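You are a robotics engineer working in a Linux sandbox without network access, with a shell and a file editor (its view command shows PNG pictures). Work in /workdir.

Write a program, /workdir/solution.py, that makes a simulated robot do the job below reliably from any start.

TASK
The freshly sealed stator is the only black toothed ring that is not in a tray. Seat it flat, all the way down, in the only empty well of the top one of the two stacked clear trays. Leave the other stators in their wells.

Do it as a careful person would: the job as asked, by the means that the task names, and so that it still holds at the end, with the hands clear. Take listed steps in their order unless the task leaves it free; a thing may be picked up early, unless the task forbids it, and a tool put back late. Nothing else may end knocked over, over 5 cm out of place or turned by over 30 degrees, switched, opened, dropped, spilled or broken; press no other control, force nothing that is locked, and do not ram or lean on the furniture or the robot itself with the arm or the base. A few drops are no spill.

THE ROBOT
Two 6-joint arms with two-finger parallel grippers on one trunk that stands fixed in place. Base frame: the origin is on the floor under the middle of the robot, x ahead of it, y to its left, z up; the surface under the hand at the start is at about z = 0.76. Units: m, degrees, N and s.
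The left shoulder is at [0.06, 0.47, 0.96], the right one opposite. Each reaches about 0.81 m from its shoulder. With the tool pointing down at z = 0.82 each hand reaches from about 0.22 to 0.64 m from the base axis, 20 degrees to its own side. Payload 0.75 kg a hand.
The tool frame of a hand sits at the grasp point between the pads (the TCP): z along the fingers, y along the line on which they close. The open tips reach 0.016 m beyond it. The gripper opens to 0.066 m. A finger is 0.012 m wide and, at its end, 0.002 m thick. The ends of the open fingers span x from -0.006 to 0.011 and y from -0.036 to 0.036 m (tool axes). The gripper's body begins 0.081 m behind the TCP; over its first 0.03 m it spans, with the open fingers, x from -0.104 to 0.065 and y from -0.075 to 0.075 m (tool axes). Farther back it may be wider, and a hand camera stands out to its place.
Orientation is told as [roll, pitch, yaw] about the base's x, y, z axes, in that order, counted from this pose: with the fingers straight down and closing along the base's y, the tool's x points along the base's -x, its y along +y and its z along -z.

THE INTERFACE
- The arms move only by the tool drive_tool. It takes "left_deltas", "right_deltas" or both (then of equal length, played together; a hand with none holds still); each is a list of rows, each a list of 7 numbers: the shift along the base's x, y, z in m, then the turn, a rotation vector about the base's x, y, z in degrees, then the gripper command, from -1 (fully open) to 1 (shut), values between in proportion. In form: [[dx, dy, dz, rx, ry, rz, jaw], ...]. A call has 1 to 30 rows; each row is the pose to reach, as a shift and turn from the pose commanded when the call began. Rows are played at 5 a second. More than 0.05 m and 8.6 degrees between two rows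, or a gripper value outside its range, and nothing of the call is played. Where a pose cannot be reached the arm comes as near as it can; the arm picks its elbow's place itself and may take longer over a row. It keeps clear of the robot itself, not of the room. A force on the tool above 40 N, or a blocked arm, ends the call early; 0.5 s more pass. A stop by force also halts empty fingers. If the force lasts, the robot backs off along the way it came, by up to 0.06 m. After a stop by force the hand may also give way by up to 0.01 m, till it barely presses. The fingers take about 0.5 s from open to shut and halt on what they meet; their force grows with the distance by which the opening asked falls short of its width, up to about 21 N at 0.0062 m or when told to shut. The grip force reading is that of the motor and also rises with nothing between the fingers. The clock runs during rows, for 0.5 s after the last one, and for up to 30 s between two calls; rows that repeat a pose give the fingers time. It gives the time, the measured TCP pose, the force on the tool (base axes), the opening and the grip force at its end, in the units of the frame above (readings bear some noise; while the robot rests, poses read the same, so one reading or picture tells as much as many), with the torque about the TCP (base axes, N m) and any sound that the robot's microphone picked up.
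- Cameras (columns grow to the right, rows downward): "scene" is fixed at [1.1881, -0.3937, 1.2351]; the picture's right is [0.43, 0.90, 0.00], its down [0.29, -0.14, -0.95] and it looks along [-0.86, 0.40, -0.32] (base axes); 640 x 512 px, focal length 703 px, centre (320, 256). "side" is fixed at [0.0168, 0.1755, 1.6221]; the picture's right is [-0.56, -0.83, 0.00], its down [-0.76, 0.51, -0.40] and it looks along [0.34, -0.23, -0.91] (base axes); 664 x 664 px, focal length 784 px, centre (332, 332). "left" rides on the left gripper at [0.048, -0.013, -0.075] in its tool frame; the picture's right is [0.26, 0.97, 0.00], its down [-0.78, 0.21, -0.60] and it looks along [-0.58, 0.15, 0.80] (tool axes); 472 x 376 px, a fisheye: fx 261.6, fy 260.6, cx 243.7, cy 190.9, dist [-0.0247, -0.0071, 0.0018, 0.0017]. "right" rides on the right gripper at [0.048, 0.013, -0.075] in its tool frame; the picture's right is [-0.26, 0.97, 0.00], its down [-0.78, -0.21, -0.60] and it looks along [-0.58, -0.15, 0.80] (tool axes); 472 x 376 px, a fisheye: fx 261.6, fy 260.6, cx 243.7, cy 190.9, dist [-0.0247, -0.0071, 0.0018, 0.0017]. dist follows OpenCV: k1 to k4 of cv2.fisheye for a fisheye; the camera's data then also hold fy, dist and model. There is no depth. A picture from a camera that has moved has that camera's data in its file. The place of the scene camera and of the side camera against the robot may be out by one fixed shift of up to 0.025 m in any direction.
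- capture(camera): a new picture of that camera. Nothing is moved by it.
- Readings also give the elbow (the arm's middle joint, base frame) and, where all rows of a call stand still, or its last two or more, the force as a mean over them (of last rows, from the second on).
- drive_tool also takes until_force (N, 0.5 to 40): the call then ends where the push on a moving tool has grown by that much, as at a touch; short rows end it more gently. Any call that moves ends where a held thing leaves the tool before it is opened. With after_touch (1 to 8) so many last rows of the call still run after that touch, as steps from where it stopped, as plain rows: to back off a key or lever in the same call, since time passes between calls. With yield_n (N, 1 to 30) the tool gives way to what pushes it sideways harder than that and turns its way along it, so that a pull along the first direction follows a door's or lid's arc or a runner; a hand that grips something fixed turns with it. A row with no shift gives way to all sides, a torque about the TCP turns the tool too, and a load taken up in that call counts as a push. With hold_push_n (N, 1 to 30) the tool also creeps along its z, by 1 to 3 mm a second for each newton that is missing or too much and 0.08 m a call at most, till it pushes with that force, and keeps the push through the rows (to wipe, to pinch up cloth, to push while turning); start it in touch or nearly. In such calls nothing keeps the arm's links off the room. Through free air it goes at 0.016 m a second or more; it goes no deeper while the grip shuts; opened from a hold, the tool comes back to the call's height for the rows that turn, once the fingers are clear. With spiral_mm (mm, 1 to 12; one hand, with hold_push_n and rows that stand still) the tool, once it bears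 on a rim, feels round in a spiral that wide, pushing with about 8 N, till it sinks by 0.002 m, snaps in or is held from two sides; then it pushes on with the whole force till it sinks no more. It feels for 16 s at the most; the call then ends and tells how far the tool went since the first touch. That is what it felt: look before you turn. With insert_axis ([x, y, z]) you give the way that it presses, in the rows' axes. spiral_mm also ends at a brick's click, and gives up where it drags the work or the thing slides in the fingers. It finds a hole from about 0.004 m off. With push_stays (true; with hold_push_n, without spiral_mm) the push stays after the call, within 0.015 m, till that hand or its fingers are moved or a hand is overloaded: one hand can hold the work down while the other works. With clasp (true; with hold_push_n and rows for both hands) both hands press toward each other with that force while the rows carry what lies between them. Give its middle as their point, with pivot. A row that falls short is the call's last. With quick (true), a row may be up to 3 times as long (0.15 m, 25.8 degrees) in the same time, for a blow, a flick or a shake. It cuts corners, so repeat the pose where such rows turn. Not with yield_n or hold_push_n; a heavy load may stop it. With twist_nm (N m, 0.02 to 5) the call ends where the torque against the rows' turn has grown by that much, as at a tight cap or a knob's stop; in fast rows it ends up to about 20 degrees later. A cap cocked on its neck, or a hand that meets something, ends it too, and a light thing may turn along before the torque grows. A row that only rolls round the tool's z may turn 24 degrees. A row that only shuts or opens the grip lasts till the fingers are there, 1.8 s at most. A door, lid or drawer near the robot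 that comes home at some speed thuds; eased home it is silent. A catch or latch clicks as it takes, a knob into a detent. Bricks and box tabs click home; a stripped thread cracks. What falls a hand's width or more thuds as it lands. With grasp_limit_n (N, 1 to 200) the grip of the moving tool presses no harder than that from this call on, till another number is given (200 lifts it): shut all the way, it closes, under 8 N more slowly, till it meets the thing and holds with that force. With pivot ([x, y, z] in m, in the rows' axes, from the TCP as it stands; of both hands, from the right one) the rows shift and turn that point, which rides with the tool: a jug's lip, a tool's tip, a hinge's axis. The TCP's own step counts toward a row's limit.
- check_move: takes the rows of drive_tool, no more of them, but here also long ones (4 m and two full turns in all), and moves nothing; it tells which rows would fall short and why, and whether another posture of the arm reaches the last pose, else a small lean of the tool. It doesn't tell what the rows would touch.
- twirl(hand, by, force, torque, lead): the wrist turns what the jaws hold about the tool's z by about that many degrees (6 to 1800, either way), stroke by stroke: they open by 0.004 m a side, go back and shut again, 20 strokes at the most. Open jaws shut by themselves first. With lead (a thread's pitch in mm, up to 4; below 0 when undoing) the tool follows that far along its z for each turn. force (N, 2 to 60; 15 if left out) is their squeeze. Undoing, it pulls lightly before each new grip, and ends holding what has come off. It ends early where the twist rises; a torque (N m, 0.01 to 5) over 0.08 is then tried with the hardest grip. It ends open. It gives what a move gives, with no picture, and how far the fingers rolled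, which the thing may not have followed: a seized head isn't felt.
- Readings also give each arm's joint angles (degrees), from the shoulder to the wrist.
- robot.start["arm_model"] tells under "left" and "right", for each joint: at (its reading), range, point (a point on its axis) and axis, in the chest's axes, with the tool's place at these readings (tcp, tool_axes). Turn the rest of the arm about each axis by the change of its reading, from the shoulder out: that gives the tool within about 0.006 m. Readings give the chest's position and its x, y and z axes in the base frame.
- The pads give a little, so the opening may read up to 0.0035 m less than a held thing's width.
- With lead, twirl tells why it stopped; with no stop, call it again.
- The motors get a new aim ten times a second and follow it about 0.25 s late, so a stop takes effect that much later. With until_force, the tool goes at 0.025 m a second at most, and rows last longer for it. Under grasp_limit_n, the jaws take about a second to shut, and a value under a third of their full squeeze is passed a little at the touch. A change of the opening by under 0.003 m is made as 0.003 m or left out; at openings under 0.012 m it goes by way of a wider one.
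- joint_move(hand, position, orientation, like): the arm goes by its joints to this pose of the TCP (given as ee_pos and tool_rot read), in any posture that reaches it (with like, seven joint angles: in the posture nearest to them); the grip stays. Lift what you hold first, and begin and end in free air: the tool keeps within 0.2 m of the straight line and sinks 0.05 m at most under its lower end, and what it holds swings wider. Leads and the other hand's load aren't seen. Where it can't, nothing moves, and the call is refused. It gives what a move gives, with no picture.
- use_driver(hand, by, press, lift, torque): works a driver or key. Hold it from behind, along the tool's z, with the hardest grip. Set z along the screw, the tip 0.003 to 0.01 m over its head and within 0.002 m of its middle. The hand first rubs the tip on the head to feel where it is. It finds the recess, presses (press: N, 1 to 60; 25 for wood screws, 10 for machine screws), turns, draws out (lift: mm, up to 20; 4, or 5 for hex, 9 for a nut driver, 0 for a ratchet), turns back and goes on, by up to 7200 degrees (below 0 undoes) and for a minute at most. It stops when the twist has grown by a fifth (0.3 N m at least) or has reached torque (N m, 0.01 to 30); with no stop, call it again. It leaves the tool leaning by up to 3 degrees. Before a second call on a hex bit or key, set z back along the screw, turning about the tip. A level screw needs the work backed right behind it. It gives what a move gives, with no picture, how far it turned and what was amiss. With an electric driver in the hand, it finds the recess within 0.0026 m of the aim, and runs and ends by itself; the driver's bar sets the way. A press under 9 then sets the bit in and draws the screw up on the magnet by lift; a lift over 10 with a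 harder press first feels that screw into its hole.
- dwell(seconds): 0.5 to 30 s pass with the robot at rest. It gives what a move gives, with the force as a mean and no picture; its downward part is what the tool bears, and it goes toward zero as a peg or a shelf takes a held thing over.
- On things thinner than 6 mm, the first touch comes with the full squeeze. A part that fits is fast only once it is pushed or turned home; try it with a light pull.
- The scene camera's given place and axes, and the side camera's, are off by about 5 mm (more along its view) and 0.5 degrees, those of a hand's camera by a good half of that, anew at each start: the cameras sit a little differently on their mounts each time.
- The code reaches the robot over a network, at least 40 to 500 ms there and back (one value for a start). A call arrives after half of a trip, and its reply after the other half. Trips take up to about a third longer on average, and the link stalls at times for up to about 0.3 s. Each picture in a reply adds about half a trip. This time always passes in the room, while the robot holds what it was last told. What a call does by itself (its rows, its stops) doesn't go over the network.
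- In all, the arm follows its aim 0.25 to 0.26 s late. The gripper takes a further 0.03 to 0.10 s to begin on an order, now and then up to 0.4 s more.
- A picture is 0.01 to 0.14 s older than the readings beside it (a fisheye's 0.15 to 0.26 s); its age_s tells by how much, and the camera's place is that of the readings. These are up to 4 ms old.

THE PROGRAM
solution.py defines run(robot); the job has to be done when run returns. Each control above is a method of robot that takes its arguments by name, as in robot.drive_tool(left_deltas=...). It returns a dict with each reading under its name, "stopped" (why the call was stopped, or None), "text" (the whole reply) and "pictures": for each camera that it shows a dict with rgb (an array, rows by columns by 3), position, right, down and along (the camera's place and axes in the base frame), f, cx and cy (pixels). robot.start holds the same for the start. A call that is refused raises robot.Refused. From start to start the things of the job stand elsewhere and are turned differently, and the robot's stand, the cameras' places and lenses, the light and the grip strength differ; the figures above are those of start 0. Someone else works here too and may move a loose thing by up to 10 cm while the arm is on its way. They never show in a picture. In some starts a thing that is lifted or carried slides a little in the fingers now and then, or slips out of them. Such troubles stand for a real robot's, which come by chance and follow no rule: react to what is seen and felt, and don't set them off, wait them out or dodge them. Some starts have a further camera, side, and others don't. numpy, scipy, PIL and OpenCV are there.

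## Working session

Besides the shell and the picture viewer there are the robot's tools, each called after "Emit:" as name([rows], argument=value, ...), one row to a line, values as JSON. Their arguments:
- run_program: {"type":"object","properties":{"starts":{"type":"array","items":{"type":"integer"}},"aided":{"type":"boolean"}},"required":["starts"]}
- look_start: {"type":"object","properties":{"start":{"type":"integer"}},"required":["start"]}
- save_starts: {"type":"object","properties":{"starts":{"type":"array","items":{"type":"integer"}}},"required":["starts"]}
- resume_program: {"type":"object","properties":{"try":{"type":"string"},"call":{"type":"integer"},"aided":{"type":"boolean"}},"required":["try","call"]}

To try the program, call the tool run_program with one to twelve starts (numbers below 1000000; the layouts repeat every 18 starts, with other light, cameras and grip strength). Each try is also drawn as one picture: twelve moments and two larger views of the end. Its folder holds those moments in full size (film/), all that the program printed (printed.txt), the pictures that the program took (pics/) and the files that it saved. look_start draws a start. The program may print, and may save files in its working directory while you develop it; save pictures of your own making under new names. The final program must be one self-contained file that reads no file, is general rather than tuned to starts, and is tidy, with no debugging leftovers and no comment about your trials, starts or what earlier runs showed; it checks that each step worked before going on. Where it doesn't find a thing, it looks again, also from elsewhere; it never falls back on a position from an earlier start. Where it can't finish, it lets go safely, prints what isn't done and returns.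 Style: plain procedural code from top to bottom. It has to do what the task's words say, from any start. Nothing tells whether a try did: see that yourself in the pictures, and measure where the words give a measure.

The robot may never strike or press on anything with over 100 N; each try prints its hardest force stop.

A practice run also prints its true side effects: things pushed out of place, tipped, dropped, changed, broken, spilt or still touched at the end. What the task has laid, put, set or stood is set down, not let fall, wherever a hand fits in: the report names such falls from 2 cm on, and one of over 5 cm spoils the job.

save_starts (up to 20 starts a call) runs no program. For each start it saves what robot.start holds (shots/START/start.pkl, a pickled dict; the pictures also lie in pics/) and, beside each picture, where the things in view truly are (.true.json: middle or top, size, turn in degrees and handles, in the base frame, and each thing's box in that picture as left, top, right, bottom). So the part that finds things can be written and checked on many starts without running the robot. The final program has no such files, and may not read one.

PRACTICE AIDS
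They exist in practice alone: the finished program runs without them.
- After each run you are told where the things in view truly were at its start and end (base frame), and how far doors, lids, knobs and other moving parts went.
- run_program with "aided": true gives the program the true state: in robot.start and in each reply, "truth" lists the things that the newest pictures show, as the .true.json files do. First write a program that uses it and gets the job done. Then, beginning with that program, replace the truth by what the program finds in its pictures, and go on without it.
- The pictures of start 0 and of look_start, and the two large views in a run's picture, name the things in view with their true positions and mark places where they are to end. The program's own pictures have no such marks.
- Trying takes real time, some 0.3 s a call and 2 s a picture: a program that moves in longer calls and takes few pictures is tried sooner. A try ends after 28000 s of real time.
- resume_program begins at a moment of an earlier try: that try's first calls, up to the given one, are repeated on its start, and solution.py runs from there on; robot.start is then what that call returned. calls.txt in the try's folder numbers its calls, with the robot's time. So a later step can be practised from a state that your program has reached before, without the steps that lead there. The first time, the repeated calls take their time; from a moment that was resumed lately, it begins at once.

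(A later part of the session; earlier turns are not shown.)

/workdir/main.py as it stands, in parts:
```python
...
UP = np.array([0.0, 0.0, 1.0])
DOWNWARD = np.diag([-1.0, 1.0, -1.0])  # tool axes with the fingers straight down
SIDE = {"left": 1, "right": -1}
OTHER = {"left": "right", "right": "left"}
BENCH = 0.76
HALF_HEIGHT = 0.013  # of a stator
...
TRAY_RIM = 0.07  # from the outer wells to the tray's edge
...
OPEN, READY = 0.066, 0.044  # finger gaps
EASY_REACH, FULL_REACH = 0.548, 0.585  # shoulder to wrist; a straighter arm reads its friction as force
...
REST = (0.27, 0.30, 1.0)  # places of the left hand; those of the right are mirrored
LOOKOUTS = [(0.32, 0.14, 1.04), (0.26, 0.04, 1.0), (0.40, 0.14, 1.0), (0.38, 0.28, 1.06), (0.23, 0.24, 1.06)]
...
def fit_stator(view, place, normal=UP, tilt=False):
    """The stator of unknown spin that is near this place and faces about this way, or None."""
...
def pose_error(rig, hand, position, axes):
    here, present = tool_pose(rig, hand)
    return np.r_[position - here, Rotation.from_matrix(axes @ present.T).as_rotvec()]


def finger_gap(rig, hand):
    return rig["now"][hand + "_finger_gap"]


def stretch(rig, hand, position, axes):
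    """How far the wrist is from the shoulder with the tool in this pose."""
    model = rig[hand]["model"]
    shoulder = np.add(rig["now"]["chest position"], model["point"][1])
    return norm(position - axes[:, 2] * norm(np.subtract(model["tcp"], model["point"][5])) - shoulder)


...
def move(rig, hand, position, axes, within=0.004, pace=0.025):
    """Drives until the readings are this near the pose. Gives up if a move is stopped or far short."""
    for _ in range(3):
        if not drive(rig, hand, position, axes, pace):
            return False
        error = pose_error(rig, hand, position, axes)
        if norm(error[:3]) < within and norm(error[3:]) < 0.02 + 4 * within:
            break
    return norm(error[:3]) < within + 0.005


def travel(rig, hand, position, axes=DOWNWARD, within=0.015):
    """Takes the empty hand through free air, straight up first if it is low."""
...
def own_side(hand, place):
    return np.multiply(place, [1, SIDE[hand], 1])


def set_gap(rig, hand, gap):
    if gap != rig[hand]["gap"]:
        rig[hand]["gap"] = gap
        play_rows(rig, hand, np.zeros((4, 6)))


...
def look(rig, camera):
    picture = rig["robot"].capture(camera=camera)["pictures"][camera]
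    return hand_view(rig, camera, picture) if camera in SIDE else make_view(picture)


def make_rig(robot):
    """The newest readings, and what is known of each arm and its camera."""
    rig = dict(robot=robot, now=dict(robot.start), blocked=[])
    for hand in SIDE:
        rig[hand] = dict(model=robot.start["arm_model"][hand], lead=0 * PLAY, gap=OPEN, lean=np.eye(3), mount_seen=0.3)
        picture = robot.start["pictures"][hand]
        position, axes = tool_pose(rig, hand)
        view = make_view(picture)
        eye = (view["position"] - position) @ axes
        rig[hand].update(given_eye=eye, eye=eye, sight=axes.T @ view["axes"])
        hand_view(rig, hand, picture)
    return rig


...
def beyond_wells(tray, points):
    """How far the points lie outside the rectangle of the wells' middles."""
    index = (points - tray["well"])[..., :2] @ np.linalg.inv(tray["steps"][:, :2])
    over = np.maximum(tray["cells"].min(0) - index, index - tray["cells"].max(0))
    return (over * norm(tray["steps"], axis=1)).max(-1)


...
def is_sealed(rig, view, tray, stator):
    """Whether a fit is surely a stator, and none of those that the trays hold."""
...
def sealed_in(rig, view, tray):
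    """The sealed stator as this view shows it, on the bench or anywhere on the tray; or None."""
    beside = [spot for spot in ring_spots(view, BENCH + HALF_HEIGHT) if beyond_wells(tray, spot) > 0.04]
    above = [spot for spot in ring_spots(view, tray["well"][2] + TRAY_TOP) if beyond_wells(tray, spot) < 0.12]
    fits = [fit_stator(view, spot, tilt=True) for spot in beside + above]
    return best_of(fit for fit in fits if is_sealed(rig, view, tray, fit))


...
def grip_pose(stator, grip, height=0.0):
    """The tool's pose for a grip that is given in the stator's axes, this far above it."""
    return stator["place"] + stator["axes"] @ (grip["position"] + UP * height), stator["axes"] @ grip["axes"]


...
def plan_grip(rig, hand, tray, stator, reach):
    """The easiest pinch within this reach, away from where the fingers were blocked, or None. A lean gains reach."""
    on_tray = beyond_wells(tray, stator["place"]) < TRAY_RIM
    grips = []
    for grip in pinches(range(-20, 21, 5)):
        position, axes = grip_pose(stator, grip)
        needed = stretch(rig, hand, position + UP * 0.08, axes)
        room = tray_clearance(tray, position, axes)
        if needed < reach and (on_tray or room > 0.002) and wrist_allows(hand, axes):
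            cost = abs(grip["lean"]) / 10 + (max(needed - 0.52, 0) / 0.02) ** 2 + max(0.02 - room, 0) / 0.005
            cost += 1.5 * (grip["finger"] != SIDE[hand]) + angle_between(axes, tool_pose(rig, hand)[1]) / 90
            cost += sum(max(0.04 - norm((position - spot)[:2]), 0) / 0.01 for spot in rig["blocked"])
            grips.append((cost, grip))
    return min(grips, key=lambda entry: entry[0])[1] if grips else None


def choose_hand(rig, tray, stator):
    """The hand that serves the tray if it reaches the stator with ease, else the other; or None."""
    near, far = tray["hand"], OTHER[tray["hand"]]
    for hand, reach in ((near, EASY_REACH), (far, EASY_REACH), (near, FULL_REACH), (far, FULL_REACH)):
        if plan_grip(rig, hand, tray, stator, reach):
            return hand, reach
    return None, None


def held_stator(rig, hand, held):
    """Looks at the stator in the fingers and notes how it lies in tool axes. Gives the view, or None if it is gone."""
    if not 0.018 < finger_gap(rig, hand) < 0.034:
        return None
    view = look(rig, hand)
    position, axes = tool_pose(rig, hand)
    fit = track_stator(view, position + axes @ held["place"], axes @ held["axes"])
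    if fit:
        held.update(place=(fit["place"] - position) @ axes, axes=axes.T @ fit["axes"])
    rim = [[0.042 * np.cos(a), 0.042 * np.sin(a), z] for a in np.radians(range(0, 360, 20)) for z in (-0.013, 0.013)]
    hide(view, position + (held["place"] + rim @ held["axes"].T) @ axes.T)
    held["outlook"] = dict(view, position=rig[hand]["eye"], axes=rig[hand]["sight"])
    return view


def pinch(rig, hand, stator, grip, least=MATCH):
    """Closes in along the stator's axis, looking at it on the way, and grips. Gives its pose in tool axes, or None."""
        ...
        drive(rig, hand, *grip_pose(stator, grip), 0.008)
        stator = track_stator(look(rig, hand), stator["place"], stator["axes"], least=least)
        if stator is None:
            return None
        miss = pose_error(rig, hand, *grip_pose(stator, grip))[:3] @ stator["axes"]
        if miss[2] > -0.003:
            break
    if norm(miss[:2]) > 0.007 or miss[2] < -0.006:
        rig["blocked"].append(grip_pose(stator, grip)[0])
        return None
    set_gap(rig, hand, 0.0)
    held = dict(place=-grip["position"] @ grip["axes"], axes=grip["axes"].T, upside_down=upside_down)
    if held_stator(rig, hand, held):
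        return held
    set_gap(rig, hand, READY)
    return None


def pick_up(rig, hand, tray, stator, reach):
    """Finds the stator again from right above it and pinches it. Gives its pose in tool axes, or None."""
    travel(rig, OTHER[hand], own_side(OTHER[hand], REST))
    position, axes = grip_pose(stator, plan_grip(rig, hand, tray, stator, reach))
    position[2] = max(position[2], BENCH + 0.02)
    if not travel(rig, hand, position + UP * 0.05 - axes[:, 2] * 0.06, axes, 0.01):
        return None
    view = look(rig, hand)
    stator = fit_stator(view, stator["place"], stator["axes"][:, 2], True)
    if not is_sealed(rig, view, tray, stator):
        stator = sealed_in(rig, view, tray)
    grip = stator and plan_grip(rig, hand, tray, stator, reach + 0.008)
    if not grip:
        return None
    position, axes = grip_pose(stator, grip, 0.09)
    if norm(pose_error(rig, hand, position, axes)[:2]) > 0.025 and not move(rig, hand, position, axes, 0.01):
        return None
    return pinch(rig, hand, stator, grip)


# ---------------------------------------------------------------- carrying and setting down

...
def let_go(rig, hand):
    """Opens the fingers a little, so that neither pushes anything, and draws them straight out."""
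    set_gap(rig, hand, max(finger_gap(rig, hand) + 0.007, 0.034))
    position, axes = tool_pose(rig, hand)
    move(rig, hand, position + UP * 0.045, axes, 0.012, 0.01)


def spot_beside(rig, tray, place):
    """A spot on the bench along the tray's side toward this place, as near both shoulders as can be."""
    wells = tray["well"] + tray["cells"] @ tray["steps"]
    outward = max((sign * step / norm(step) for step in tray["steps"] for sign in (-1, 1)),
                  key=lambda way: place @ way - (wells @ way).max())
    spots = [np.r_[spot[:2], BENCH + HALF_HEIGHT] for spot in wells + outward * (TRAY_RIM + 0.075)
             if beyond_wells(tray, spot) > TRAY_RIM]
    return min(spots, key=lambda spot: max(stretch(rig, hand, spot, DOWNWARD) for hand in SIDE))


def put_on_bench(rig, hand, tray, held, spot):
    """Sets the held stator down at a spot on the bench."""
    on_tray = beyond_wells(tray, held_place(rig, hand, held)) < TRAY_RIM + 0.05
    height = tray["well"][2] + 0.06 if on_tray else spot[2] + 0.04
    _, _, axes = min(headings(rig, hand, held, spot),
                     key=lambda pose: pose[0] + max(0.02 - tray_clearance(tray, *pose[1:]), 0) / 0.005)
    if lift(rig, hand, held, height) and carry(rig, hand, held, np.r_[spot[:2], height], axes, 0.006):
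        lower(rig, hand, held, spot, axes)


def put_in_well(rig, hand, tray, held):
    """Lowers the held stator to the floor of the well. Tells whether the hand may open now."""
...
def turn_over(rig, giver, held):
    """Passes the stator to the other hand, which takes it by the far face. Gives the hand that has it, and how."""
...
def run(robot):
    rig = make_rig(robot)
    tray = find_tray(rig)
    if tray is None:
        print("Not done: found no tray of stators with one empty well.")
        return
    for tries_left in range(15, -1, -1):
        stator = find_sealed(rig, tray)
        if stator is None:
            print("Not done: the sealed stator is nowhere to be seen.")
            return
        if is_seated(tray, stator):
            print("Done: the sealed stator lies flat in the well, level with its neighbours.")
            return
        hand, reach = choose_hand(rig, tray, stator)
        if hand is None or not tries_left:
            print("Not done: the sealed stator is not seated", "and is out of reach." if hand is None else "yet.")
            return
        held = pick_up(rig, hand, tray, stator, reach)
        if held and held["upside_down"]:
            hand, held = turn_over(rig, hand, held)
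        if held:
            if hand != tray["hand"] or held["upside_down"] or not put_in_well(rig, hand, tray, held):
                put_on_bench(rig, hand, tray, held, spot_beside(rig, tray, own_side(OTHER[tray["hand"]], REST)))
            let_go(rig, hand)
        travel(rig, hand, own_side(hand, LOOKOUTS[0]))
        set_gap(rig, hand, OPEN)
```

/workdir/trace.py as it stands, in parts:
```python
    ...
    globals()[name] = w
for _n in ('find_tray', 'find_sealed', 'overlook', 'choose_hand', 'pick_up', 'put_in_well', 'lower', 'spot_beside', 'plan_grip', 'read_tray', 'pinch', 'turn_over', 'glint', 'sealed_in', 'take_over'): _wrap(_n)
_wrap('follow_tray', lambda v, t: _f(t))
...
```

```bash
cd /workdir; python - <<'EOF'
s=open('main.py').read()
# passing spot moves up, before choose_hand
a=s.index('def spot_beside'); b=s.index('def put_on_bench')
s=s[:a]+s[b:]
a=s.index('def choose_hand'); b=s.index('def held_stator')
s=s[:a]+'''def passing_spot(rig, tray):
    """A spot on the bench along the tray's side toward the far hand, as near both shoulders as can be."""
    wells, far = tray["well"] + tray["cells"] @ tray["steps"], own_side(OTHER[tray["hand"]], REST)
    outward = max((sign * step / norm(step) for step in tray["steps"] for sign in (-1, 1)),
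                  key=lambda way: far @ way - (wells @ way).max())
    spots = [np.r_[spot[:2], BENCH + HALF_HEIGHT] for spot in wells + outward * (TRAY_RIM + 0.075)
             if beyond_wells(tray, spot) > TRAY_RIM]
    return min(spots, key=lambda spot: max(stretch(rig, hand, spot, DOWNWARD) for hand in SIDE))


def choose_hand(rig, tray, stator):
    """The hand that serves the tray if it reaches the stator with ease or has been passed it, else the other."""
    near, far = tray["hand"], OTHER[tray["hand"]]
    first_reach = FULL_REACH if norm((stator["place"] - passing_spot(rig, tray))[:2]) < 0.025 else EASY_REACH
    for hand, reach in ((near, first_reach), (far, EASY_REACH), (near, FULL_REACH), (far, FULL_REACH)):
        if plan_grip(rig, hand, tray, stator, reach):
            return hand, reach
    return None, None


'''+s[b:]
a=s.index('def pick_up'); b=s.index('# ---------------------------------------------------------------- carrying')
s=s[:a]+'''def hover(rig, hand, tray, stator, grip):
    """Goes right above the stator and finds it again from there. Gives it, or None."""
    travel(rig, OTHER[hand], own_side(OTHER[hand], REST))
    position, axes = grip_pose(stator, grip)
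    position[2] = max(position[2], BENCH + 0.02)
    if not travel(rig, hand, position + UP * 0.05 - axes[:, 2] * 0.06, axes, 0.01):
        return None
    view = look(rig, hand)
    stator = fit_stator(view, stator["place"], stator["axes"][:, 2], True)
    return stator if is_sealed(rig, view, tray, stator) else sealed_in(rig, view, tray)


def pick_up(rig, tray, stator):
    """Pinches the stator. Gives the hand (None if neither reaches) and its pose in tool axes (None if it failed)."""
    grip = None
    for _ in range(3):
        hand, reach = choose_hand(rig, tray, stator)
        stator = hand and hover(rig, hand, tray, stator, plan_grip(rig, hand, tray, stator, reach))
        grip = stator and plan_grip(rig, hand, tray, stator, reach + 0.008)
        if grip or not stator:
            break
    if not grip:
        return hand, None
    position, axes = grip_pose(stator, grip, 0.09)
    above = norm(pose_error(rig, hand, position, axes)[:2]) < 0.025 or move(rig, hand, position, axes, 0.01)
    held = pinch(rig, hand, stator, grip) if above else None
    rig["failed_at"] = [] if held else rig["failed_at"] + [grip_pose(stator, grip)[0]]
    return hand, held


'''+s[b:]
s=s.replace('''        rig["blocked"].append(grip_pose(stator, grip)[0])
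''','')
s=s.replace('rig["blocked"]','rig["failed_at"]').replace('blocked=[]','failed_at=[]')
s=s.replace('away from where the fingers were blocked, or None','away from those that have just failed, or None')
s=s.replace('''def put_on_bench(rig, hand, tray, held, spot):
    """Sets the held stator down at a spot on the bench."""
''','''def put_on_bench(rig, hand, tray, held):
    """Sets the held stator down where both hands reach it."""
    spot = passing_spot(rig, tray)
''')
a=s.index('        hand, reach = choose_hand(rig, tray, stator)\n        if hand is None or not tries_left')
s=s[:a]+'''        hand, held = pick_up(rig, tray, stator) if tries_left else (None, None)
        if hand is None:
            print("Not done: the sealed stator is not seated", "and is out of reach." if tries_left else "yet.")
            return
        if held and held["upside_down"]:
            hand, held = turn_over(rig, hand, held)
        if held:
            if hand != tray["hand"] or held["upside_down"] or not put_in_well(rig, hand, tray, held):
                put_on_bench(rig, hand, tray, held)
            let_go(rig, hand)
        travel(rig, hand, own_side(hand, LOOKOUTS[0]))
        set_gap(rig, hand, OPEN)
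'''
s=s.replace('''    grip = None
    for _ in range(3):
        hand, reach = choose_hand''','''    for _ in range(3):
        hand, reach = choose_hand''')
s=s.replace('''    if not 0.018 < finger_gap(rig, hand) < 0.034:
        return None
    view = look''','''    if not 0.018 < finger_gap(rig, hand) < 0.034:
        print(f"The {hand} hand has no hold on the stator.")
        return None
    view = look''')
open('main.py','w').write(s)
t=open('trace.py').read().replace("'spot_beside'","'hover'"); open('trace.py','w').write(t)
EOF
awk 'length>120{print FILENAME": "FNR": "length}' main.py; python -c "import main"; cat main.py trace.py > solution.py
```

```text
(no output)
```

Emit:
run_program(starts=[118,123,124,125,126,127,128,129,130,131,132,133], aided=true)

```text
start 118: the program ran to its end; ended at 112 s after 70 calls; force stops 0; side effects: none; picture: runs/021_start118/film.png
truly, at the start (base frame, m): sealed stator middle [0.374, 0.058, 0.773], turned -111.0 degrees; upper tray empty well top [0.4, -0.104, 0.789], turned -90.0 degrees; bare stator middle [0.29, -0.104, 0.802], turned -90.0 degrees; nozzle cap middle [0.47, 0.2, 0.784], turned -90.0 degrees; bare stator middle [0.29, -0.225, 0.802], turned -90.0 degrees; bare stator middle [0.288, -0.106, 0.774], turned -109.0 degrees; grooved block middle [0.27, 0.3, 0.765], turned -90.0 degrees; bare stator middle [0.4, -0.223, 0.802], turned -90.0 degrees; drip pan middle [0.477, 0.26, 0.768], turned -88.0 degrees; sealant tube middle [0.562, 0.06, 0.77], turned 0.0 degrees; bare stator middle [0.51, -0.105, 0.802], turned 160.0 degrees; upper stator tray middle [0.455, -0.224, 0.805], turned -90.0 degrees; bare stator middle [0.29, -0.343, 0.802], turned -90.0 degrees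; bare stator middle [0.508, -0.105, 0.774], turned -7.0 degrees; lower stator tray middle [0.454, -0.226, 0.778], turned -90.0 degrees; bare stator middle [0.289, -0.346, 0.774], turned 165.0 degrees
truly, at the end (base frame, m): sealed stator middle [0.401, -0.104, 0.802], turned -138.0 degrees; upper tray empty well top [0.398, -0.105, 0.789], turned -90.0 degrees; bare stator middle [0.289, -0.104, 0.802], turned -90.0 degrees; bare stator middle [0.29, -0.226, 0.802], turned -90.0 degrees; grooved block middle [0.27, 0.3, 0.765], turned -90.0 degrees; bare stator middle [0.288, -0.106, 0.774], turned -109.0 degrees; bare stator middle [0.399, -0.223, 0.802], turned -90.0 degrees; upper stator tray middle [0.453, -0.225, 0.805], turned -90.0 degrees; bare stator middle [0.509, -0.105, 0.802], turned 160.0 degrees; lower stator tray middle [0.454, -0.226, 0.778], turned -90.0 degrees; bare stator middle [0.508, -0.225, 0.802], turned -165.0 degrees; bare stator middle [0.508, -0.105, 0.774], turned -7.0 degrees; bare stator middle [0.29, -0.344, 0.802], turned -90.0 degrees; rag middle [0.311, 0.499, 0.769], its own corners [[0.231, 0.51, 0.761], [0.24, 0.42, 0.767], [0.399, 0.51, 0.766], [0.377, 0.563, 0.76]], 59% lying open; bare stator middle [0.4, -0.343, 0.802], turned -90.0 degrees; bare stator middle [0.509, -0.225, 0.774], turned 130.0 degrees
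  pick_up -> [right, None] 
  pick_up -> [right, held([ 4.4 25.2  5.4] n[-13.2  -1.8])] 
STOP t57 in drive/move at [0.2951, 0.0633, 0.8669] F [-5.1, -14.4, -2.1]: stopped in row 7 (right hand): the held thing left the tool; the commanded 
The right hand has no hold on the stator.
  pick_up -> [right, held([  5.7 -25.   10.4] n[-14.6  -0.5])] 
  is_seated -> True off [ 5.5  1.2 -6.2]
Done: the sealed stator lies flat in the well, level with its neighbours.
cpu 35 s

start 123: the program ran to its end; ended at 103 s after 67 calls; force stops 0; side effects: none; picture: runs/021_start123/film.png
truly, at the start (base frame, m): sealed stator middle [0.251, 0.13, 0.773], turned 118.0 degrees; upper tray empty well top [0.4, -0.054, 0.789], turned -90.0 degrees; bare stator middle [0.29, -0.054, 0.802], turned -90.0 degrees; bare stator middle [0.29, -0.175, 0.802], turned -90.0 degrees; bare stator middle [0.4, -0.173, 0.802], turned -90.0 degrees; nozzle cap middle [0.47, 0.25, 0.784], turned -90.0 degrees; upper stator tray middle [0.454, -0.175, 0.805], turned -90.0 degrees; bare stator middle [0.288, -0.056, 0.774], turned -109.0 degrees; drip pan middle [0.478, 0.31, 0.768], turned -89.0 degrees; lower stator tray middle [0.453, -0.176, 0.778], turned -90.0 degrees; bare stator middle [0.51, -0.055, 0.802], turned 160.0 degrees; bare stator middle [0.508, -0.176, 0.802], turned -165.0 degrees; bare stator middle [0.29, -0.293, 0.802], turned -90.0 degrees; bare stator middle [0.4, -0.293, 0.802], turned -90.0 degrees; grooved block middle [0.27, 0.35, 0.765], turned -90.0 degrees; bare stator middle [0.508, -0.055, 0.774], turned -7.0 degrees
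truly, at the end (base frame, m): sealed stator middle [0.401, -0.057, 0.802], turned 142.0 degrees; upper tray empty well top [0.402, -0.053, 0.789], turned -91.0 degrees; bare stator middle [0.292, -0.052, 0.802], turned -91.0 degrees; bare stator middle [0.291, -0.174, 0.802], turned -90.0 degrees; bare stator middle [0.401, -0.172, 0.802], turned -91.0 degrees; bare stator middle [0.289, -0.055, 0.774], turned -109.0 degrees; grooved block middle [0.27, 0.35, 0.765], turned -90.0 degrees; upper stator tray middle [0.456, -0.174, 0.805], turned -91.0 degrees; bare stator middle [0.512, -0.055, 0.802], turned 160.0 degrees; lower stator tray middle [0.454, -0.175, 0.778], turned -90.0 degrees; bare stator middle [0.509, -0.175, 0.802], turned -165.0 degrees; bare stator middle [0.509, -0.055, 0.774], turned -7.0 degrees; nozzle cap middle [0.47, 0.25, 0.784], turned -90.0 degrees; bare stator middle [0.29, -0.291, 0.802], turned -90.0 degrees; bare stator middle [0.4, -0.292, 0.802], turned -90.0 degrees; bare stator middle [0.509, -0.175, 0.774], turned 130.0 degrees
  pick_up -> [left, held([  3.  -25.7   9.8] n[-2.  -0.4])] 
  pick_up -> [right, held([ 5.6 25.4 10.4] n[-19.6   0.6])] 
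  is_seated -> True off [ 2.3 -3.1 -4.7]
Done: the sealed stator lies flat in the well, level with its neighbours.
cpu 30 s

start 124: the program ran to its end; ended at 56 s after 35 calls; force stops 0; side effects: none; picture: runs/021_start124/film.png
truly, at the start (base frame, m): sealed stator middle [0.268, 0.066, 0.773], turned 35.0 degrees; upper tray empty well top [0.4, -0.154, 0.789], turned -90.0 degrees; bare stator middle [0.4, -0.273, 0.802], turned -90.0 degrees; bare stator middle [0.29, -0.154, 0.802], turned -90.0 degrees; bare stator middle [0.29, -0.275, 0.802], turned -90.0 degrees; upper stator tray middle [0.454, -0.275, 0.805], turned -90.0 degrees; bare stator middle [0.288, -0.156, 0.774], turned -109.0 degrees; bare stator middle [0.51, -0.155, 0.802], turned 160.0 degrees; lower stator tray middle [0.453, -0.276, 0.778], turned -90.0 degrees; bare stator middle [0.508, -0.276, 0.802], turned -165.0 degrees; bare stator middle [0.508, -0.155, 0.774], turned -7.0 degrees; bare stator middle [0.4, -0.393, 0.802], turned -90.0 degrees; bare stator middle [0.509, -0.275, 0.774], turned 130.0 degrees; bare stator middle [0.29, -0.393, 0.802], turned -90.0 degrees; bare stator middle [0.399, -0.396, 0.774], turned -144.0 degrees; bare stator middle [0.289, -0.396, 0.774], turned 165.0 degrees
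truly, at the end (base frame, m): sealed stator middle [0.401, -0.156, 0.802], turned -30.0 degrees; upper tray empty well top [0.398, -0.156, 0.789], turned -90.0 degrees; bare stator middle [0.288, -0.156, 0.802], turned -90.0 degrees; bare stator middle [0.289, -0.277, 0.802], turned -90.0 degrees; bare stator middle [0.288, -0.156, 0.774], turned -109.0 degrees; bare stator middle [0.399, -0.274, 0.802], turned -89.0 degrees; grooved block middle [0.27, 0.25, 0.765], turned -90.0 degrees; upper stator tray middle [0.453, -0.276, 0.805], turned -90.0 degrees; rag middle [0.311, 0.449, 0.769], its own corners [[0.231, 0.46, 0.761], [0.24, 0.37, 0.767], [0.399, 0.46, 0.766], [0.377, 0.512, 0.76]], 59% lying open; bare stator middle [0.508, -0.155, 0.802], turned 160.0 degrees; lower stator tray middle [0.453, -0.276, 0.778], turned -90.0 degrees; bare stator middle [0.507, -0.276, 0.802], turned -164.0 degrees; bare stator middle [0.508, -0.155, 0.774], turned -7.0 degrees; bare stator middle [0.29, -0.395, 0.802], turned -90.0 degrees; bare stator middle [0.4, -0.395, 0.802], turned -90.0 degrees; bare stator middle [0.509, -0.275, 0.774], turned 130.0 degrees
truly, parts that move: test button slides from 0 (shut) to 4 (open) mm: -0 at the start, -0 to -0 on the way, -0 at the end
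  pick_up -> [right, held([ 4.8 26.  11.7] n[-11.1  -0.3])] 
  is_seated -> True off [ 4.8  0.2 -2.4]
Done: the sealed stator lies flat in the well, level with its neighbours.
cpu 23 s

start 125: the program ran to its end; ended at 68 s after 34 calls; force stops 0; side effects: none; picture: runs/021_start125/film.png
truly, at the start (base frame, m): sealed stator middle [0.288, 0.084, 0.773], turned 28.0 degrees; upper tray empty well top [0.4, -0.104, 0.789], turned -90.0 degrees; bare stator middle [0.29, -0.104, 0.802], turned -90.0 degrees; bare stator middle [0.29, -0.225, 0.802], turned -90.0 degrees; bare stator middle [0.4, -0.223, 0.802], turned -90.0 degrees; nozzle cap middle [0.47, 0.2, 0.784], turned -90.0 degrees; bare stator middle [0.288, -0.106, 0.774], turned -109.0 degrees; upper stator tray middle [0.454, -0.225, 0.805], turned -90.0 degrees; grooved block middle [0.27, 0.3, 0.765], turned -90.0 degrees; bare stator middle [0.29, -0.343, 0.802], turned -90.0 degrees; lower stator tray middle [0.453, -0.226, 0.778], turned -90.0 degrees; drip pan middle [0.478, 0.26, 0.768], turned -89.0 degrees; bare stator middle [0.4, -0.343, 0.802], turned -90.0 degrees; bare stator middle [0.508, -0.226, 0.802], turned -165.0 degrees; bare stator middle [0.51, -0.105, 0.802], turned 160.0 degrees; bare stator middle [0.289, -0.346, 0.774], turned 165.0 degrees
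truly, at the end (base frame, m): sealed stator middle [0.399, -0.1, 0.802], turned 33.0 degrees; upper tray empty well top [0.4, -0.104, 0.789], turned -90.0 degrees; bare stator middle [0.29, -0.104, 0.802], turned -90.0 degrees; grooved block middle [0.27, 0.3, 0.765], turned -90.0 degrees; bare stator middle [0.29, -0.225, 0.802], turned -90.0 degrees; bare stator middle [0.288, -0.106, 0.774], turned -109.0 degrees; bare stator middle [0.4, -0.223, 0.802], turned -90.0 degrees; upper stator tray middle [0.454, -0.224, 0.805], turned -90.0 degrees; bare stator middle [0.51, -0.105, 0.802], turned 160.0 degrees; lower stator tray middle [0.453, -0.226, 0.778], turned -90.0 degrees; bare stator middle [0.508, -0.225, 0.802], turned -165.0 degrees; bare stator middle [0.508, -0.105, 0.774], turned -7.0 degrees; rag middle [0.311, 0.499, 0.769], its own corners [[0.231, 0.51, 0.761], [0.24, 0.42, 0.767], [0.399, 0.51, 0.766], [0.377, 0.562, 0.76]], 59% lying open; bare stator middle [0.29, -0.343, 0.802], turned -90.0 degrees; nozzle cap middle [0.47, 0.2, 0.784], turned -90.0 degrees; bare stator middle [0.4, -0.343, 0.802], turned -90.0 degrees
  pick_up -> [right, held([ 4.7 25.4  8.9] n[-15.4  -0.9])] 
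  is_seated -> True off [ 1.2  5.6 -1.7]
Done: the sealed stator lies flat in the well, level with its neighbours.
cpu 22 s

start 126: the program ran to its end; ended at 71 s after 42 calls; force stops 0; side effects: none; picture: runs/021_start126/film.png
truly, at the start (base frame, m): sealed stator middle [0.267, 0.091, 0.773], turned -167.0 degrees; upper tray empty well top [0.4, -0.104, 0.789], turned -90.0 degrees; bare stator middle [0.29, -0.104, 0.802], turned -90.0 degrees; bare stator middle [0.29, -0.225, 0.802], turned -90.0 degrees; bare stator middle [0.4, -0.223, 0.802], turned -90.0 degrees; bare stator middle [0.288, -0.106, 0.774], turned -109.0 degrees; upper stator tray middle [0.455, -0.224, 0.805], turned -90.0 degrees; bare stator middle [0.51, -0.105, 0.802], turned 160.0 degrees; lower stator tray middle [0.454, -0.226, 0.778], turned -90.0 degrees; bare stator middle [0.508, -0.225, 0.802], turned -165.0 degrees; bare stator middle [0.508, -0.105, 0.774], turned -7.0 degrees; bare stator middle [0.29, -0.343, 0.802], turned -90.0 degrees; bare stator middle [0.4, -0.343, 0.802], turned -90.0 degrees; bare stator middle [0.509, -0.225, 0.774], turned 130.0 degrees; bare stator middle [0.289, -0.346, 0.774], turned 165.0 degrees; bare stator middle [0.399, -0.346, 0.774], turned -144.0 degrees
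truly, at the end (base frame, m): sealed stator middle [0.399, -0.102, 0.802], turned 171.0 degrees; upper tray empty well top [0.4, -0.105, 0.789], turned -90.0 degrees; bare stator middle [0.29, -0.104, 0.802], turned -90.0 degrees; grooved block middle [0.27, 0.3, 0.765], turned -90.0 degrees; bare stator middle [0.29, -0.225, 0.802], turned -90.0 degrees; bare stator middle [0.288, -0.106, 0.774], turned -109.0 degrees; bare stator middle [0.4, -0.223, 0.802], turned -90.0 degrees; upper stator tray middle [0.455, -0.225, 0.805], turned -90.0 degrees; bare stator middle [0.51, -0.105, 0.802], turned 160.0 degrees; lower stator tray middle [0.454, -0.226, 0.778], turned -90.0 degrees; bare stator middle [0.508, -0.226, 0.802], turned -165.0 degrees; bare stator middle [0.508, -0.105, 0.774], turned -7.0 degrees; rag middle [0.311, 0.499, 0.769], its own corners [[0.231, 0.51, 0.761], [0.24, 0.42, 0.767], [0.399, 0.51, 0.766], [0.377, 0.563, 0.76]], 59% lying open; bare stator middle [0.29, -0.343, 0.802], turned -90.0 degrees; bare stator middle [0.4, -0.343, 0.802], turned -90.0 degrees; bare stator middle [0.509, -0.225, 0.774], turned 130.0 degrees
truly, parts that move: test button slides from 0 (shut) to 4 (open) mm: -0 at the start, -0 to -0 on the way, -0 at the end
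  pick_up -> [right, None] 
  pick_up -> [right, held([ 5.5 25.  10.4] n[-18.4  -0.6])] 
  is_seated -> True off [ 1.1  3.2 -3.2]
Done: the sealed stator lies flat in the well, level with its neighbours.
cpu 28 s

start 127: the program ran to its end; ended at 64 s after 40 calls; force stops 0; side effects: none; picture: runs/021_start127/film.png
truly, at the start (base frame, m): sealed stator middle [0.294, 0.05, 0.773], turned 56.0 degrees; upper tray empty well top [0.45, -0.104, 0.789], turned -90.0 degrees; bare stator middle [0.34, -0.225, 0.802], turned -90.0 degrees; nozzle cap middle [0.52, 0.2, 0.784], turned -90.0 degrees; bare stator middle [0.45, -0.223, 0.802], turned -90.0 degrees; bare stator middle [0.34, -0.104, 0.802], turned -90.0 degrees; bare stator middle [0.34, -0.343, 0.802], turned -90.0 degrees; grooved block middle [0.32, 0.3, 0.765], turned -90.0 degrees; upper stator tray middle [0.504, -0.225, 0.805], turned -90.0 degrees; drip pan middle [0.528, 0.26, 0.768], turned -89.0 degrees; bare stator middle [0.338, -0.106, 0.774], turned -109.0 degrees; bare stator middle [0.45, -0.343, 0.802], turned -90.0 degrees; bare stator middle [0.339, -0.346, 0.774], turned 165.0 degrees; lower stator tray middle [0.503, -0.226, 0.778], turned -90.0 degrees; bare stator middle [0.449, -0.346, 0.774], turned -144.0 degrees; sealant tube middle [0.612, 0.06, 0.77], turned 0.0 degrees
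truly, at the end (base frame, m): sealed stator middle [0.452, -0.107, 0.802], turned -28.0 degrees; upper tray empty well top [0.448, -0.106, 0.789], turned -90.0 degrees; bare stator middle [0.339, -0.105, 0.802], turned -90.0 degrees; bare stator middle [0.339, -0.227, 0.802], turned -90.0 degrees; bare stator middle [0.338, -0.106, 0.774], turned -109.0 degrees; bare stator middle [0.449, -0.224, 0.802], turned -90.0 degrees; grooved block middle [0.32, 0.3, 0.765], turned -90.0 degrees; upper stator tray middle [0.503, -0.226, 0.805], turned -90.0 degrees; bare stator middle [0.559, -0.105, 0.802], turned 160.0 degrees; lower stator tray middle [0.503, -0.226, 0.778], turned -90.0 degrees; bare stator middle [0.557, -0.226, 0.802], turned -165.0 degrees; bare stator middle [0.558, -0.105, 0.774], turned -7.0 degrees; bare stator middle [0.34, -0.345, 0.802], turned -90.0 degrees; bare stator middle [0.45, -0.344, 0.802], turned -90.0 degrees; bare stator middle [0.559, -0.225, 0.774], turned 130.0 degrees; rag middle [0.361, 0.499, 0.769], its own corners [[0.281, 0.51, 0.761], [0.29, 0.42, 0.767], [0.449, 0.51, 0.766], [0.427, 0.562, 0.76]], 59% lying open
  pick_up -> [right, held([ 5.  25.9  9.6] n[-15.7  -0.9])] 
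  is_seated -> True off [ 5.6 -0.4 -2.9]
Done: the sealed stator lies flat in the well, level with its neighbours.
cpu 25 s

start 128: the program ran to its end; ended at 132 s after 81 calls; force stops 0; side effects: none; picture: runs/021_start128/film.png
truly, at the start (base frame, m): sealed stator middle [0.378, 0.071, 0.773], turned 70.0 degrees; upper tray empty well top [0.4, -0.104, 0.789], turned -90.0 degrees; bare stator middle [0.4, -0.223, 0.802], turned -90.0 degrees; bare stator middle [0.29, -0.225, 0.802], turned -90.0 degrees; upper stator tray middle [0.454, -0.225, 0.805], turned -90.0 degrees; bare stator middle [0.29, -0.104, 0.802], turned -90.0 degrees; lower stator tray middle [0.453, -0.226, 0.778], turned -90.0 degrees; bare stator middle [0.4, -0.343, 0.802], turned -90.0 degrees; bare stator middle [0.508, -0.226, 0.802], turned -165.0 degrees; bare stator middle [0.29, -0.343, 0.802], turned -90.0 degrees; bare stator middle [0.288, -0.106, 0.774], turned -109.0 degrees; bare stator middle [0.51, -0.105, 0.802], turned 160.0 degrees; bare stator middle [0.399, -0.346, 0.774], turned -144.0 degrees; bare stator middle [0.509, -0.225, 0.774], turned 130.0 degrees; bare stator middle [0.289, -0.346, 0.774], turned 165.0 degrees; bare stator middle [0.51, -0.345, 0.802], turned 70.0 degrees
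truly, at the end (base frame, m): sealed stator middle [0.397, -0.105, 0.802], turned 91.0 degrees; upper tray empty well top [0.397, -0.105, 0.789], turned -90.0 degrees; bare stator middle [0.287, -0.105, 0.802], turned -89.0 degrees; bare stator middle [0.289, -0.226, 0.802], turned -89.0 degrees; grooved block middle [0.27, 0.3, 0.765], turned -90.0 degrees; bare stator middle [0.398, -0.224, 0.802], turned -89.0 degrees; bare stator middle [0.288, -0.106, 0.774], turned -109.0 degrees; upper stator tray middle [0.452, -0.225, 0.805], turned -90.0 degrees; bare stator middle [0.508, -0.104, 0.802], turned 160.0 degrees; lower stator tray middle [0.453, -0.226, 0.778], turned -90.0 degrees; bare stator middle [0.506, -0.225, 0.802], turned -164.0 degrees; bare stator middle [0.508, -0.105, 0.774], turned -7.0 degrees; bare stator middle [0.289, -0.345, 0.802], turned -89.0 degrees; rag middle [0.311, 0.499, 0.769], its own corners [[0.231, 0.51, 0.761], [0.24, 0.42, 0.767], [0.399, 0.51, 0.766], [0.377, 0.562, 0.76]], 59% lying open; bare stator middle [0.399, -0.344, 0.802], turned -89.0 degrees; bare stator middle [0.508, -0.225, 0.774], turned 130.0 degrees
truly, parts that move: test button slides from 0 (shut) to 4 (open) mm: -0 at the start, -0 to -0 on the way, -0 at the end
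  pick_up -> [left, held([  2.2 -25.8  10.3] n[0.9 0.4])] 
  pick_up -> [right, held([ 4.4 25.7 10.6] n[-7.4  0.7])] 
STOP t74 in drive/move at [0.3108, 0.0274, 0.851] F [1.6, 2.8, 0.0]: stopped in row 5 (right hand): the held thing left the tool; the commanded 
The right hand has no hold on the stator.
  pick_up -> [right, held([  3.8 -25.9  11.7] n[-5.7 -0.6])] 
  is_seated -> True off [ 1.1  1.2 -3.7]
Done: the sealed stator lies flat in the well, level with its neighbours.
cpu 36 s

start 129: the program ran to its end; ended at 102 s after 58 calls; force stops 0; side effects: none; picture: runs/021_start129/film.png
truly, at the start (base frame, m): sealed stator middle [0.3, 0.08, 0.773], turned 14.0 degrees; upper tray empty well top [0.45, -0.104, 0.789], turned -90.0 degrees; bare stator middle [0.34, -0.104, 0.802], turned -90.0 degrees; nozzle cap middle [0.52, 0.2, 0.784], turned -90.0 degrees; bare stator middle [0.34, -0.225, 0.802], turned -90.0 degrees; bare stator middle [0.338, -0.106, 0.774], turned -109.0 degrees; grooved block middle [0.32, 0.3, 0.765], turned -90.0 degrees; bare stator middle [0.45, -0.223, 0.802], turned -90.0 degrees; drip pan middle [0.528, 0.26, 0.768], turned -89.0 degrees; bare stator middle [0.34, -0.343, 0.802], turned -90.0 degrees; sealant tube middle [0.612, 0.06, 0.77], turned 0.0 degrees; upper stator tray middle [0.504, -0.225, 0.805], turned -90.0 degrees; bare stator middle [0.56, -0.105, 0.802], turned 160.0 degrees; bare stator middle [0.339, -0.346, 0.774], turned 165.0 degrees; bare stator middle [0.45, -0.343, 0.802], turned -90.0 degrees; bare stator middle [0.558, -0.105, 0.774], turned -7.0 degrees
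truly, at the end (base frame, m): sealed stator middle [0.449, -0.102, 0.802], turned 26.0 degrees; upper tray empty well top [0.45, -0.105, 0.789], turned -90.0 degrees; bare stator middle [0.34, -0.104, 0.802], turned -90.0 degrees; bare stator middle [0.34, -0.225, 0.802], turned -90.0 degrees; bare stator middle [0.338, -0.106, 0.774], turned -109.0 degrees; grooved block middle [0.32, 0.3, 0.765], turned -90.0 degrees; bare stator middle [0.45, -0.223, 0.802], turned -90.0 degrees; upper stator tray middle [0.505, -0.225, 0.805], turned -90.0 degrees; bare stator middle [0.56, -0.105, 0.802], turned 160.0 degrees; lower stator tray middle [0.503, -0.226, 0.778], turned -90.0 degrees; bare stator middle [0.558, -0.226, 0.802], turned -165.0 degrees; bare stator middle [0.558, -0.105, 0.774], turned -7.0 degrees; bare stator middle [0.34, -0.343, 0.802], turned -90.0 degrees; rag middle [0.361, 0.499, 0.769], its own corners [[0.281, 0.51, 0.761], [0.29, 0.42, 0.767], [0.449, 0.51, 0.766], [0.427, 0.562, 0.76]], 59% lying open; bare stator middle [0.45, -0.343, 0.802], turned -90.0 degrees; bare stator middle [0.559, -0.225, 0.774], turned 130.0 degrees
  pick_up -> [right, held([ 5.7 25.3 10. ] n[-20.2  -0.6])] 
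  is_seated -> True off [ 1.5  2.8 -2.4]
Done: the sealed stator lies flat in the well, level with its neighbours.
cpu 30 s

start 130: the program ran to its end; ended at 155 s after 81 calls; force stops 0; side effects: none; picture: runs/021_start130/film.png
truly, at the start (base frame, m): sealed stator middle [0.258, 0.2, 0.773], turned -42.0 degrees; upper tray empty well top [0.4, -0.054, 0.789], turned -90.0 degrees; bare stator middle [0.29, -0.054, 0.802], turned -90.0 degrees; bare stator middle [0.4, -0.173, 0.802], turned -90.0 degrees; bare stator middle [0.29, -0.175, 0.802], turned -90.0 degrees; bare stator middle [0.288, -0.056, 0.774], turned -109.0 degrees; upper stator tray middle [0.455, -0.174, 0.805], turned -90.0 degrees; bare stator middle [0.51, -0.055, 0.802], turned 160.0 degrees; lower stator tray middle [0.454, -0.176, 0.778], turned -90.0 degrees; bare stator middle [0.508, -0.175, 0.802], turned -165.0 degrees; bare stator middle [0.508, -0.055, 0.774], turned -7.0 degrees; bare stator middle [0.509, -0.175, 0.774], turned 130.0 degrees; bare stator middle [0.4, -0.293, 0.802], turned -90.0 degrees; bare stator middle [0.29, -0.293, 0.802], turned -90.0 degrees; bare stator middle [0.399, -0.296, 0.774], turned -144.0 degrees; bare stator middle [0.289, -0.296, 0.774], turned 165.0 degrees
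truly, at the end (base frame, m): sealed stator middle [0.401, -0.055, 0.802], turned -32.0 degrees; upper tray empty well top [0.399, -0.055, 0.789], turned -90.0 degrees; bare stator middle [0.289, -0.054, 0.802], turned -90.0 degrees; bare stator middle [0.29, -0.175, 0.802], turned -90.0 degrees; bare stator middle [0.288, -0.056, 0.774], turned -109.0 degrees; bare stator middle [0.4, -0.173, 0.802], turned -90.0 degrees; grooved block middle [0.27, 0.35, 0.765], turned -90.0 degrees; upper stator tray middle [0.454, -0.175, 0.805], turned -90.0 degrees; bare stator middle [0.509, -0.055, 0.802], turned 160.0 degrees; lower stator tray middle [0.453, -0.176, 0.778], turned -90.0 degrees; bare stator middle [0.508, -0.175, 0.802], turned -165.0 degrees; bare stator middle [0.508, -0.055, 0.774], turned -7.0 degrees; nozzle cap middle [0.47, 0.25, 0.784], turned -90.0 degrees; bare stator middle [0.29, -0.294, 0.802], turned -90.0 degrees; bare stator middle [0.4, -0.293, 0.802], turned -90.0 degrees; bare stator middle [0.509, -0.175, 0.774], turned 130.0 degrees
  pick_up -> [left, None] 
  pick_up -> [left, held([  2.9 -26.3  12.7] n[-1.5 -0.5])] 
  pick_up -> [right, held([  5.2 -25.4  12.4] n[-13.8   1.4])] 
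  is_seated -> True off [ 3.4  0.3 -2.1]
Done: the sealed stator lies flat in the well, level with its neighbours.
cpu 36 s

start 131: the program ran to its end; ended at 128 s after 64 calls; force stops 0; side effects: none; picture: runs/021_start131/film.png
truly, at the start (base frame, m): sealed stator middle [0.234, 0.134, 0.773], turned -5.0 degrees; upper tray empty well top [0.4, -0.104, 0.789], turned -90.0 degrees; bare stator middle [0.29, -0.104, 0.802], turned -90.0 degrees; bare stator middle [0.29, -0.225, 0.802], turned -90.0 degrees; bare stator middle [0.4, -0.223, 0.802], turned -90.0 degrees; bare stator middle [0.288, -0.106, 0.774], turned -109.0 degrees; upper stator tray middle [0.454, -0.225, 0.805], turned -90.0 degrees; bare stator middle [0.51, -0.105, 0.802], turned 160.0 degrees; lower stator tray middle [0.453, -0.226, 0.778], turned -90.0 degrees; bare stator middle [0.508, -0.226, 0.802], turned -165.0 degrees; bare stator middle [0.508, -0.105, 0.774], turned -7.0 degrees; bare stator middle [0.29, -0.343, 0.802], turned -90.0 degrees; grooved block middle [0.27, 0.3, 0.765], turned -90.0 degrees; nozzle cap middle [0.47, 0.2, 0.784], turned -90.0 degrees; bare stator middle [0.4, -0.343, 0.802], turned -90.0 degrees; bare stator middle [0.509, -0.225, 0.774], turned 130.0 degrees
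truly, at the end (base frame, m): sealed stator middle [0.399, -0.103, 0.802], turned -1.0 degrees; upper tray empty well top [0.397, -0.104, 0.789], turned -90.0 degrees; bare stator middle [0.288, -0.105, 0.802], turned -90.0 degrees; bare stator middle [0.289, -0.226, 0.802], turned -90.0 degrees; bare stator middle [0.399, -0.223, 0.802], turned -90.0 degrees; grooved block middle [0.27, 0.3, 0.765], turned -90.0 degrees; bare stator middle [0.288, -0.106, 0.774], turned -109.0 degrees; upper stator tray middle [0.453, -0.224, 0.805], turned -90.0 degrees; bare stator middle [0.508, -0.104, 0.802], turned 160.0 degrees; lower stator tray middle [0.453, -0.226, 0.778], turned -90.0 degrees; bare stator middle [0.507, -0.225, 0.802], turned -165.0 degrees; bare stator middle [0.508, -0.105, 0.774], turned -7.0 degrees; bare stator middle [0.29, -0.344, 0.802], turned -89.0 degrees; bare stator middle [0.399, -0.343, 0.802], turned -89.0 degrees; bare stator middle [0.508, -0.225, 0.774], turned 130.0 degrees; rag middle [0.311, 0.499, 0.769], its own corners [[0.231, 0.51, 0.761], [0.24, 0.42, 0.767], [0.399, 0.51, 0.766], [0.377, 0.562, 0.76]], 59% lying open
  pick_up -> [left, held([  3.  -25.8  10. ] n[-3.7 -0.3])] 
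  pick_up -> [right, held([  3.  -26.1  10.5] n[-3.7 -0.6])] 
  is_seated -> True off [ 4.1  2.2 -3.5]
Done: the sealed stator lies flat in the well, level with its neighbours.
cpu 29 s

start 132: the program ran to its end; ended at 55 s after 34 calls; force stops 0; side effects: none; picture: runs/021_start132/film.png
truly, at the start (base frame, m): sealed stator middle [0.333, 0.073, 0.773], turned -95.0 degrees; upper tray empty well top [0.45, -0.104, 0.789], turned -90.0 degrees; bare stator middle [0.34, -0.225, 0.802], turned -90.0 degrees; bare stator middle [0.34, -0.104, 0.802], turned -90.0 degrees; grooved block middle [0.32, 0.3, 0.765], turned -90.0 degrees; nozzle cap middle [0.52, 0.2, 0.784], turned -90.0 degrees; bare stator middle [0.338, -0.106, 0.774], turned -109.0 degrees; bare stator middle [0.45, -0.223, 0.802], turned -90.0 degrees; bare stator middle [0.34, -0.343, 0.802], turned -90.0 degrees; upper stator tray middle [0.504, -0.225, 0.805], turned -90.0 degrees; drip pan middle [0.528, 0.26, 0.768], turned -89.0 degrees; bare stator middle [0.339, -0.346, 0.774], turned 165.0 degrees; bare stator middle [0.45, -0.343, 0.802], turned -90.0 degrees; lower stator tray middle [0.503, -0.226, 0.778], turned -90.0 degrees; sealant tube middle [0.612, 0.06, 0.77], turned 0.0 degrees; bare stator middle [0.558, -0.226, 0.802], turned -165.0 degrees
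truly, at the end (base frame, m): sealed stator middle [0.447, -0.103, 0.802], turned -100.0 degrees; upper tray empty well top [0.451, -0.105, 0.789], turned -90.0 degrees; bare stator middle [0.34, -0.105, 0.802], turned -90.0 degrees; bare stator middle [0.34, -0.226, 0.802], turned -90.0 degrees; bare stator middle [0.338, -0.106, 0.774], turned -109.0 degrees; bare stator middle [0.45, -0.224, 0.802], turned -90.0 degrees; grooved block middle [0.32, 0.3, 0.765], turned -90.0 degrees; upper stator tray middle [0.505, -0.226, 0.805], turned -90.0 degrees; bare stator middle [0.561, -0.106, 0.802], turned 160.0 degrees; lower stator tray middle [0.503, -0.226, 0.778], turned -90.0 degrees; bare stator middle [0.559, -0.226, 0.802], turned -165.0 degrees; bare stator middle [0.558, -0.105, 0.774], turned -7.0 degrees; bare stator middle [0.34, -0.344, 0.802], turned -90.0 degrees; bare stator middle [0.45, -0.344, 0.802], turned -90.0 degrees; bare stator middle [0.559, -0.226, 0.774], turned 130.0 degrees; rag middle [0.361, 0.499, 0.769], its own corners [[0.281, 0.51, 0.761], [0.29, 0.42, 0.767], [0.449, 0.51, 0.766], [0.427, 0.562, 0.76]], 59% lying open
  pick_up -> [right, held([ 4.4 26.  11. ] n[-13.6  -0.9])] 
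  is_seated -> True off [-0.6  3.5 -2.8]
Done: the sealed stator lies flat in the well, level with its neighbours.
cpu 21 s

start 133: the program ran to its end; ended at 71 s after 38 calls; force stops 0; side effects: none; picture: runs/021_start133/film.png
truly, at the start (base frame, m): sealed stator middle [0.385, 0.041, 0.773], turned 125.0 degrees; upper tray empty well top [0.45, -0.104, 0.789], turned -90.0 degrees; bare stator middle [0.34, -0.225, 0.802], turned -90.0 degrees; bare stator middle [0.34, -0.104, 0.802], turned -90.0 degrees; bare stator middle [0.45, -0.223, 0.802], turned -90.0 degrees; bare stator middle [0.338, -0.106, 0.774], turned -109.0 degrees; bare stator middle [0.34, -0.343, 0.802], turned -90.0 degrees; upper stator tray middle [0.504, -0.225, 0.805], turned -90.0 degrees; bare stator middle [0.339, -0.346, 0.774], turned 165.0 degrees; bare stator middle [0.45, -0.343, 0.802], turned -90.0 degrees; lower stator tray middle [0.503, -0.226, 0.778], turned -90.0 degrees; grooved block middle [0.32, 0.3, 0.765], turned -90.0 degrees; bare stator middle [0.449, -0.346, 0.774], turned -144.0 degrees; bare stator middle [0.558, -0.226, 0.802], turned -165.0 degrees; bare stator middle [0.56, -0.105, 0.802], turned 160.0 degrees; nozzle cap middle [0.52, 0.2, 0.784], turned -90.0 degrees
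truly, at the end (base frame, m): sealed stator middle [0.453, -0.101, 0.802], turned 146.0 degrees; upper tray empty well top [0.45, -0.104, 0.789], turned -90.0 degrees; bare stator middle [0.34, -0.104, 0.802], turned -90.0 degrees; bare stator middle [0.34, -0.225, 0.802], turned -90.0 degrees; grooved block middle [0.32, 0.3, 0.765], turned -90.0 degrees; bare stator middle [0.45, -0.223, 0.802], turned -90.0 degrees; bare stator middle [0.338, -0.106, 0.774], turned -109.0 degrees; upper stator tray middle [0.504, -0.225, 0.805], turned -90.0 degrees; bare stator middle [0.56, -0.105, 0.802], turned 160.0 degrees; lower stator tray middle [0.503, -0.226, 0.778], turned -90.0 degrees; bare stator middle [0.558, -0.225, 0.802], turned -165.0 degrees; bare stator middle [0.558, -0.105, 0.774], turned -7.0 degrees; bare stator middle [0.34, -0.343, 0.802], turned -90.0 degrees; bare stator middle [0.45, -0.343, 0.802], turned -90.0 degrees; bare stator middle [0.559, -0.225, 0.774], turned 130.0 degrees; rag middle [0.361, 0.499, 0.769], its own corners [[0.281, 0.51, 0.761], [0.29, 0.42, 0.767], [0.449, 0.51, 0.766], [0.427, 0.562, 0.76]], 59% lying open
  pick_up -> [right, held([  5.6 -24.9  12.2] n[-14.3   0.1])] 
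  is_seated -> True off [ 6.   4.6 -3.9]
Done: the sealed stator lies flat in the well, level with its neighbours.
cpu 24 s
```

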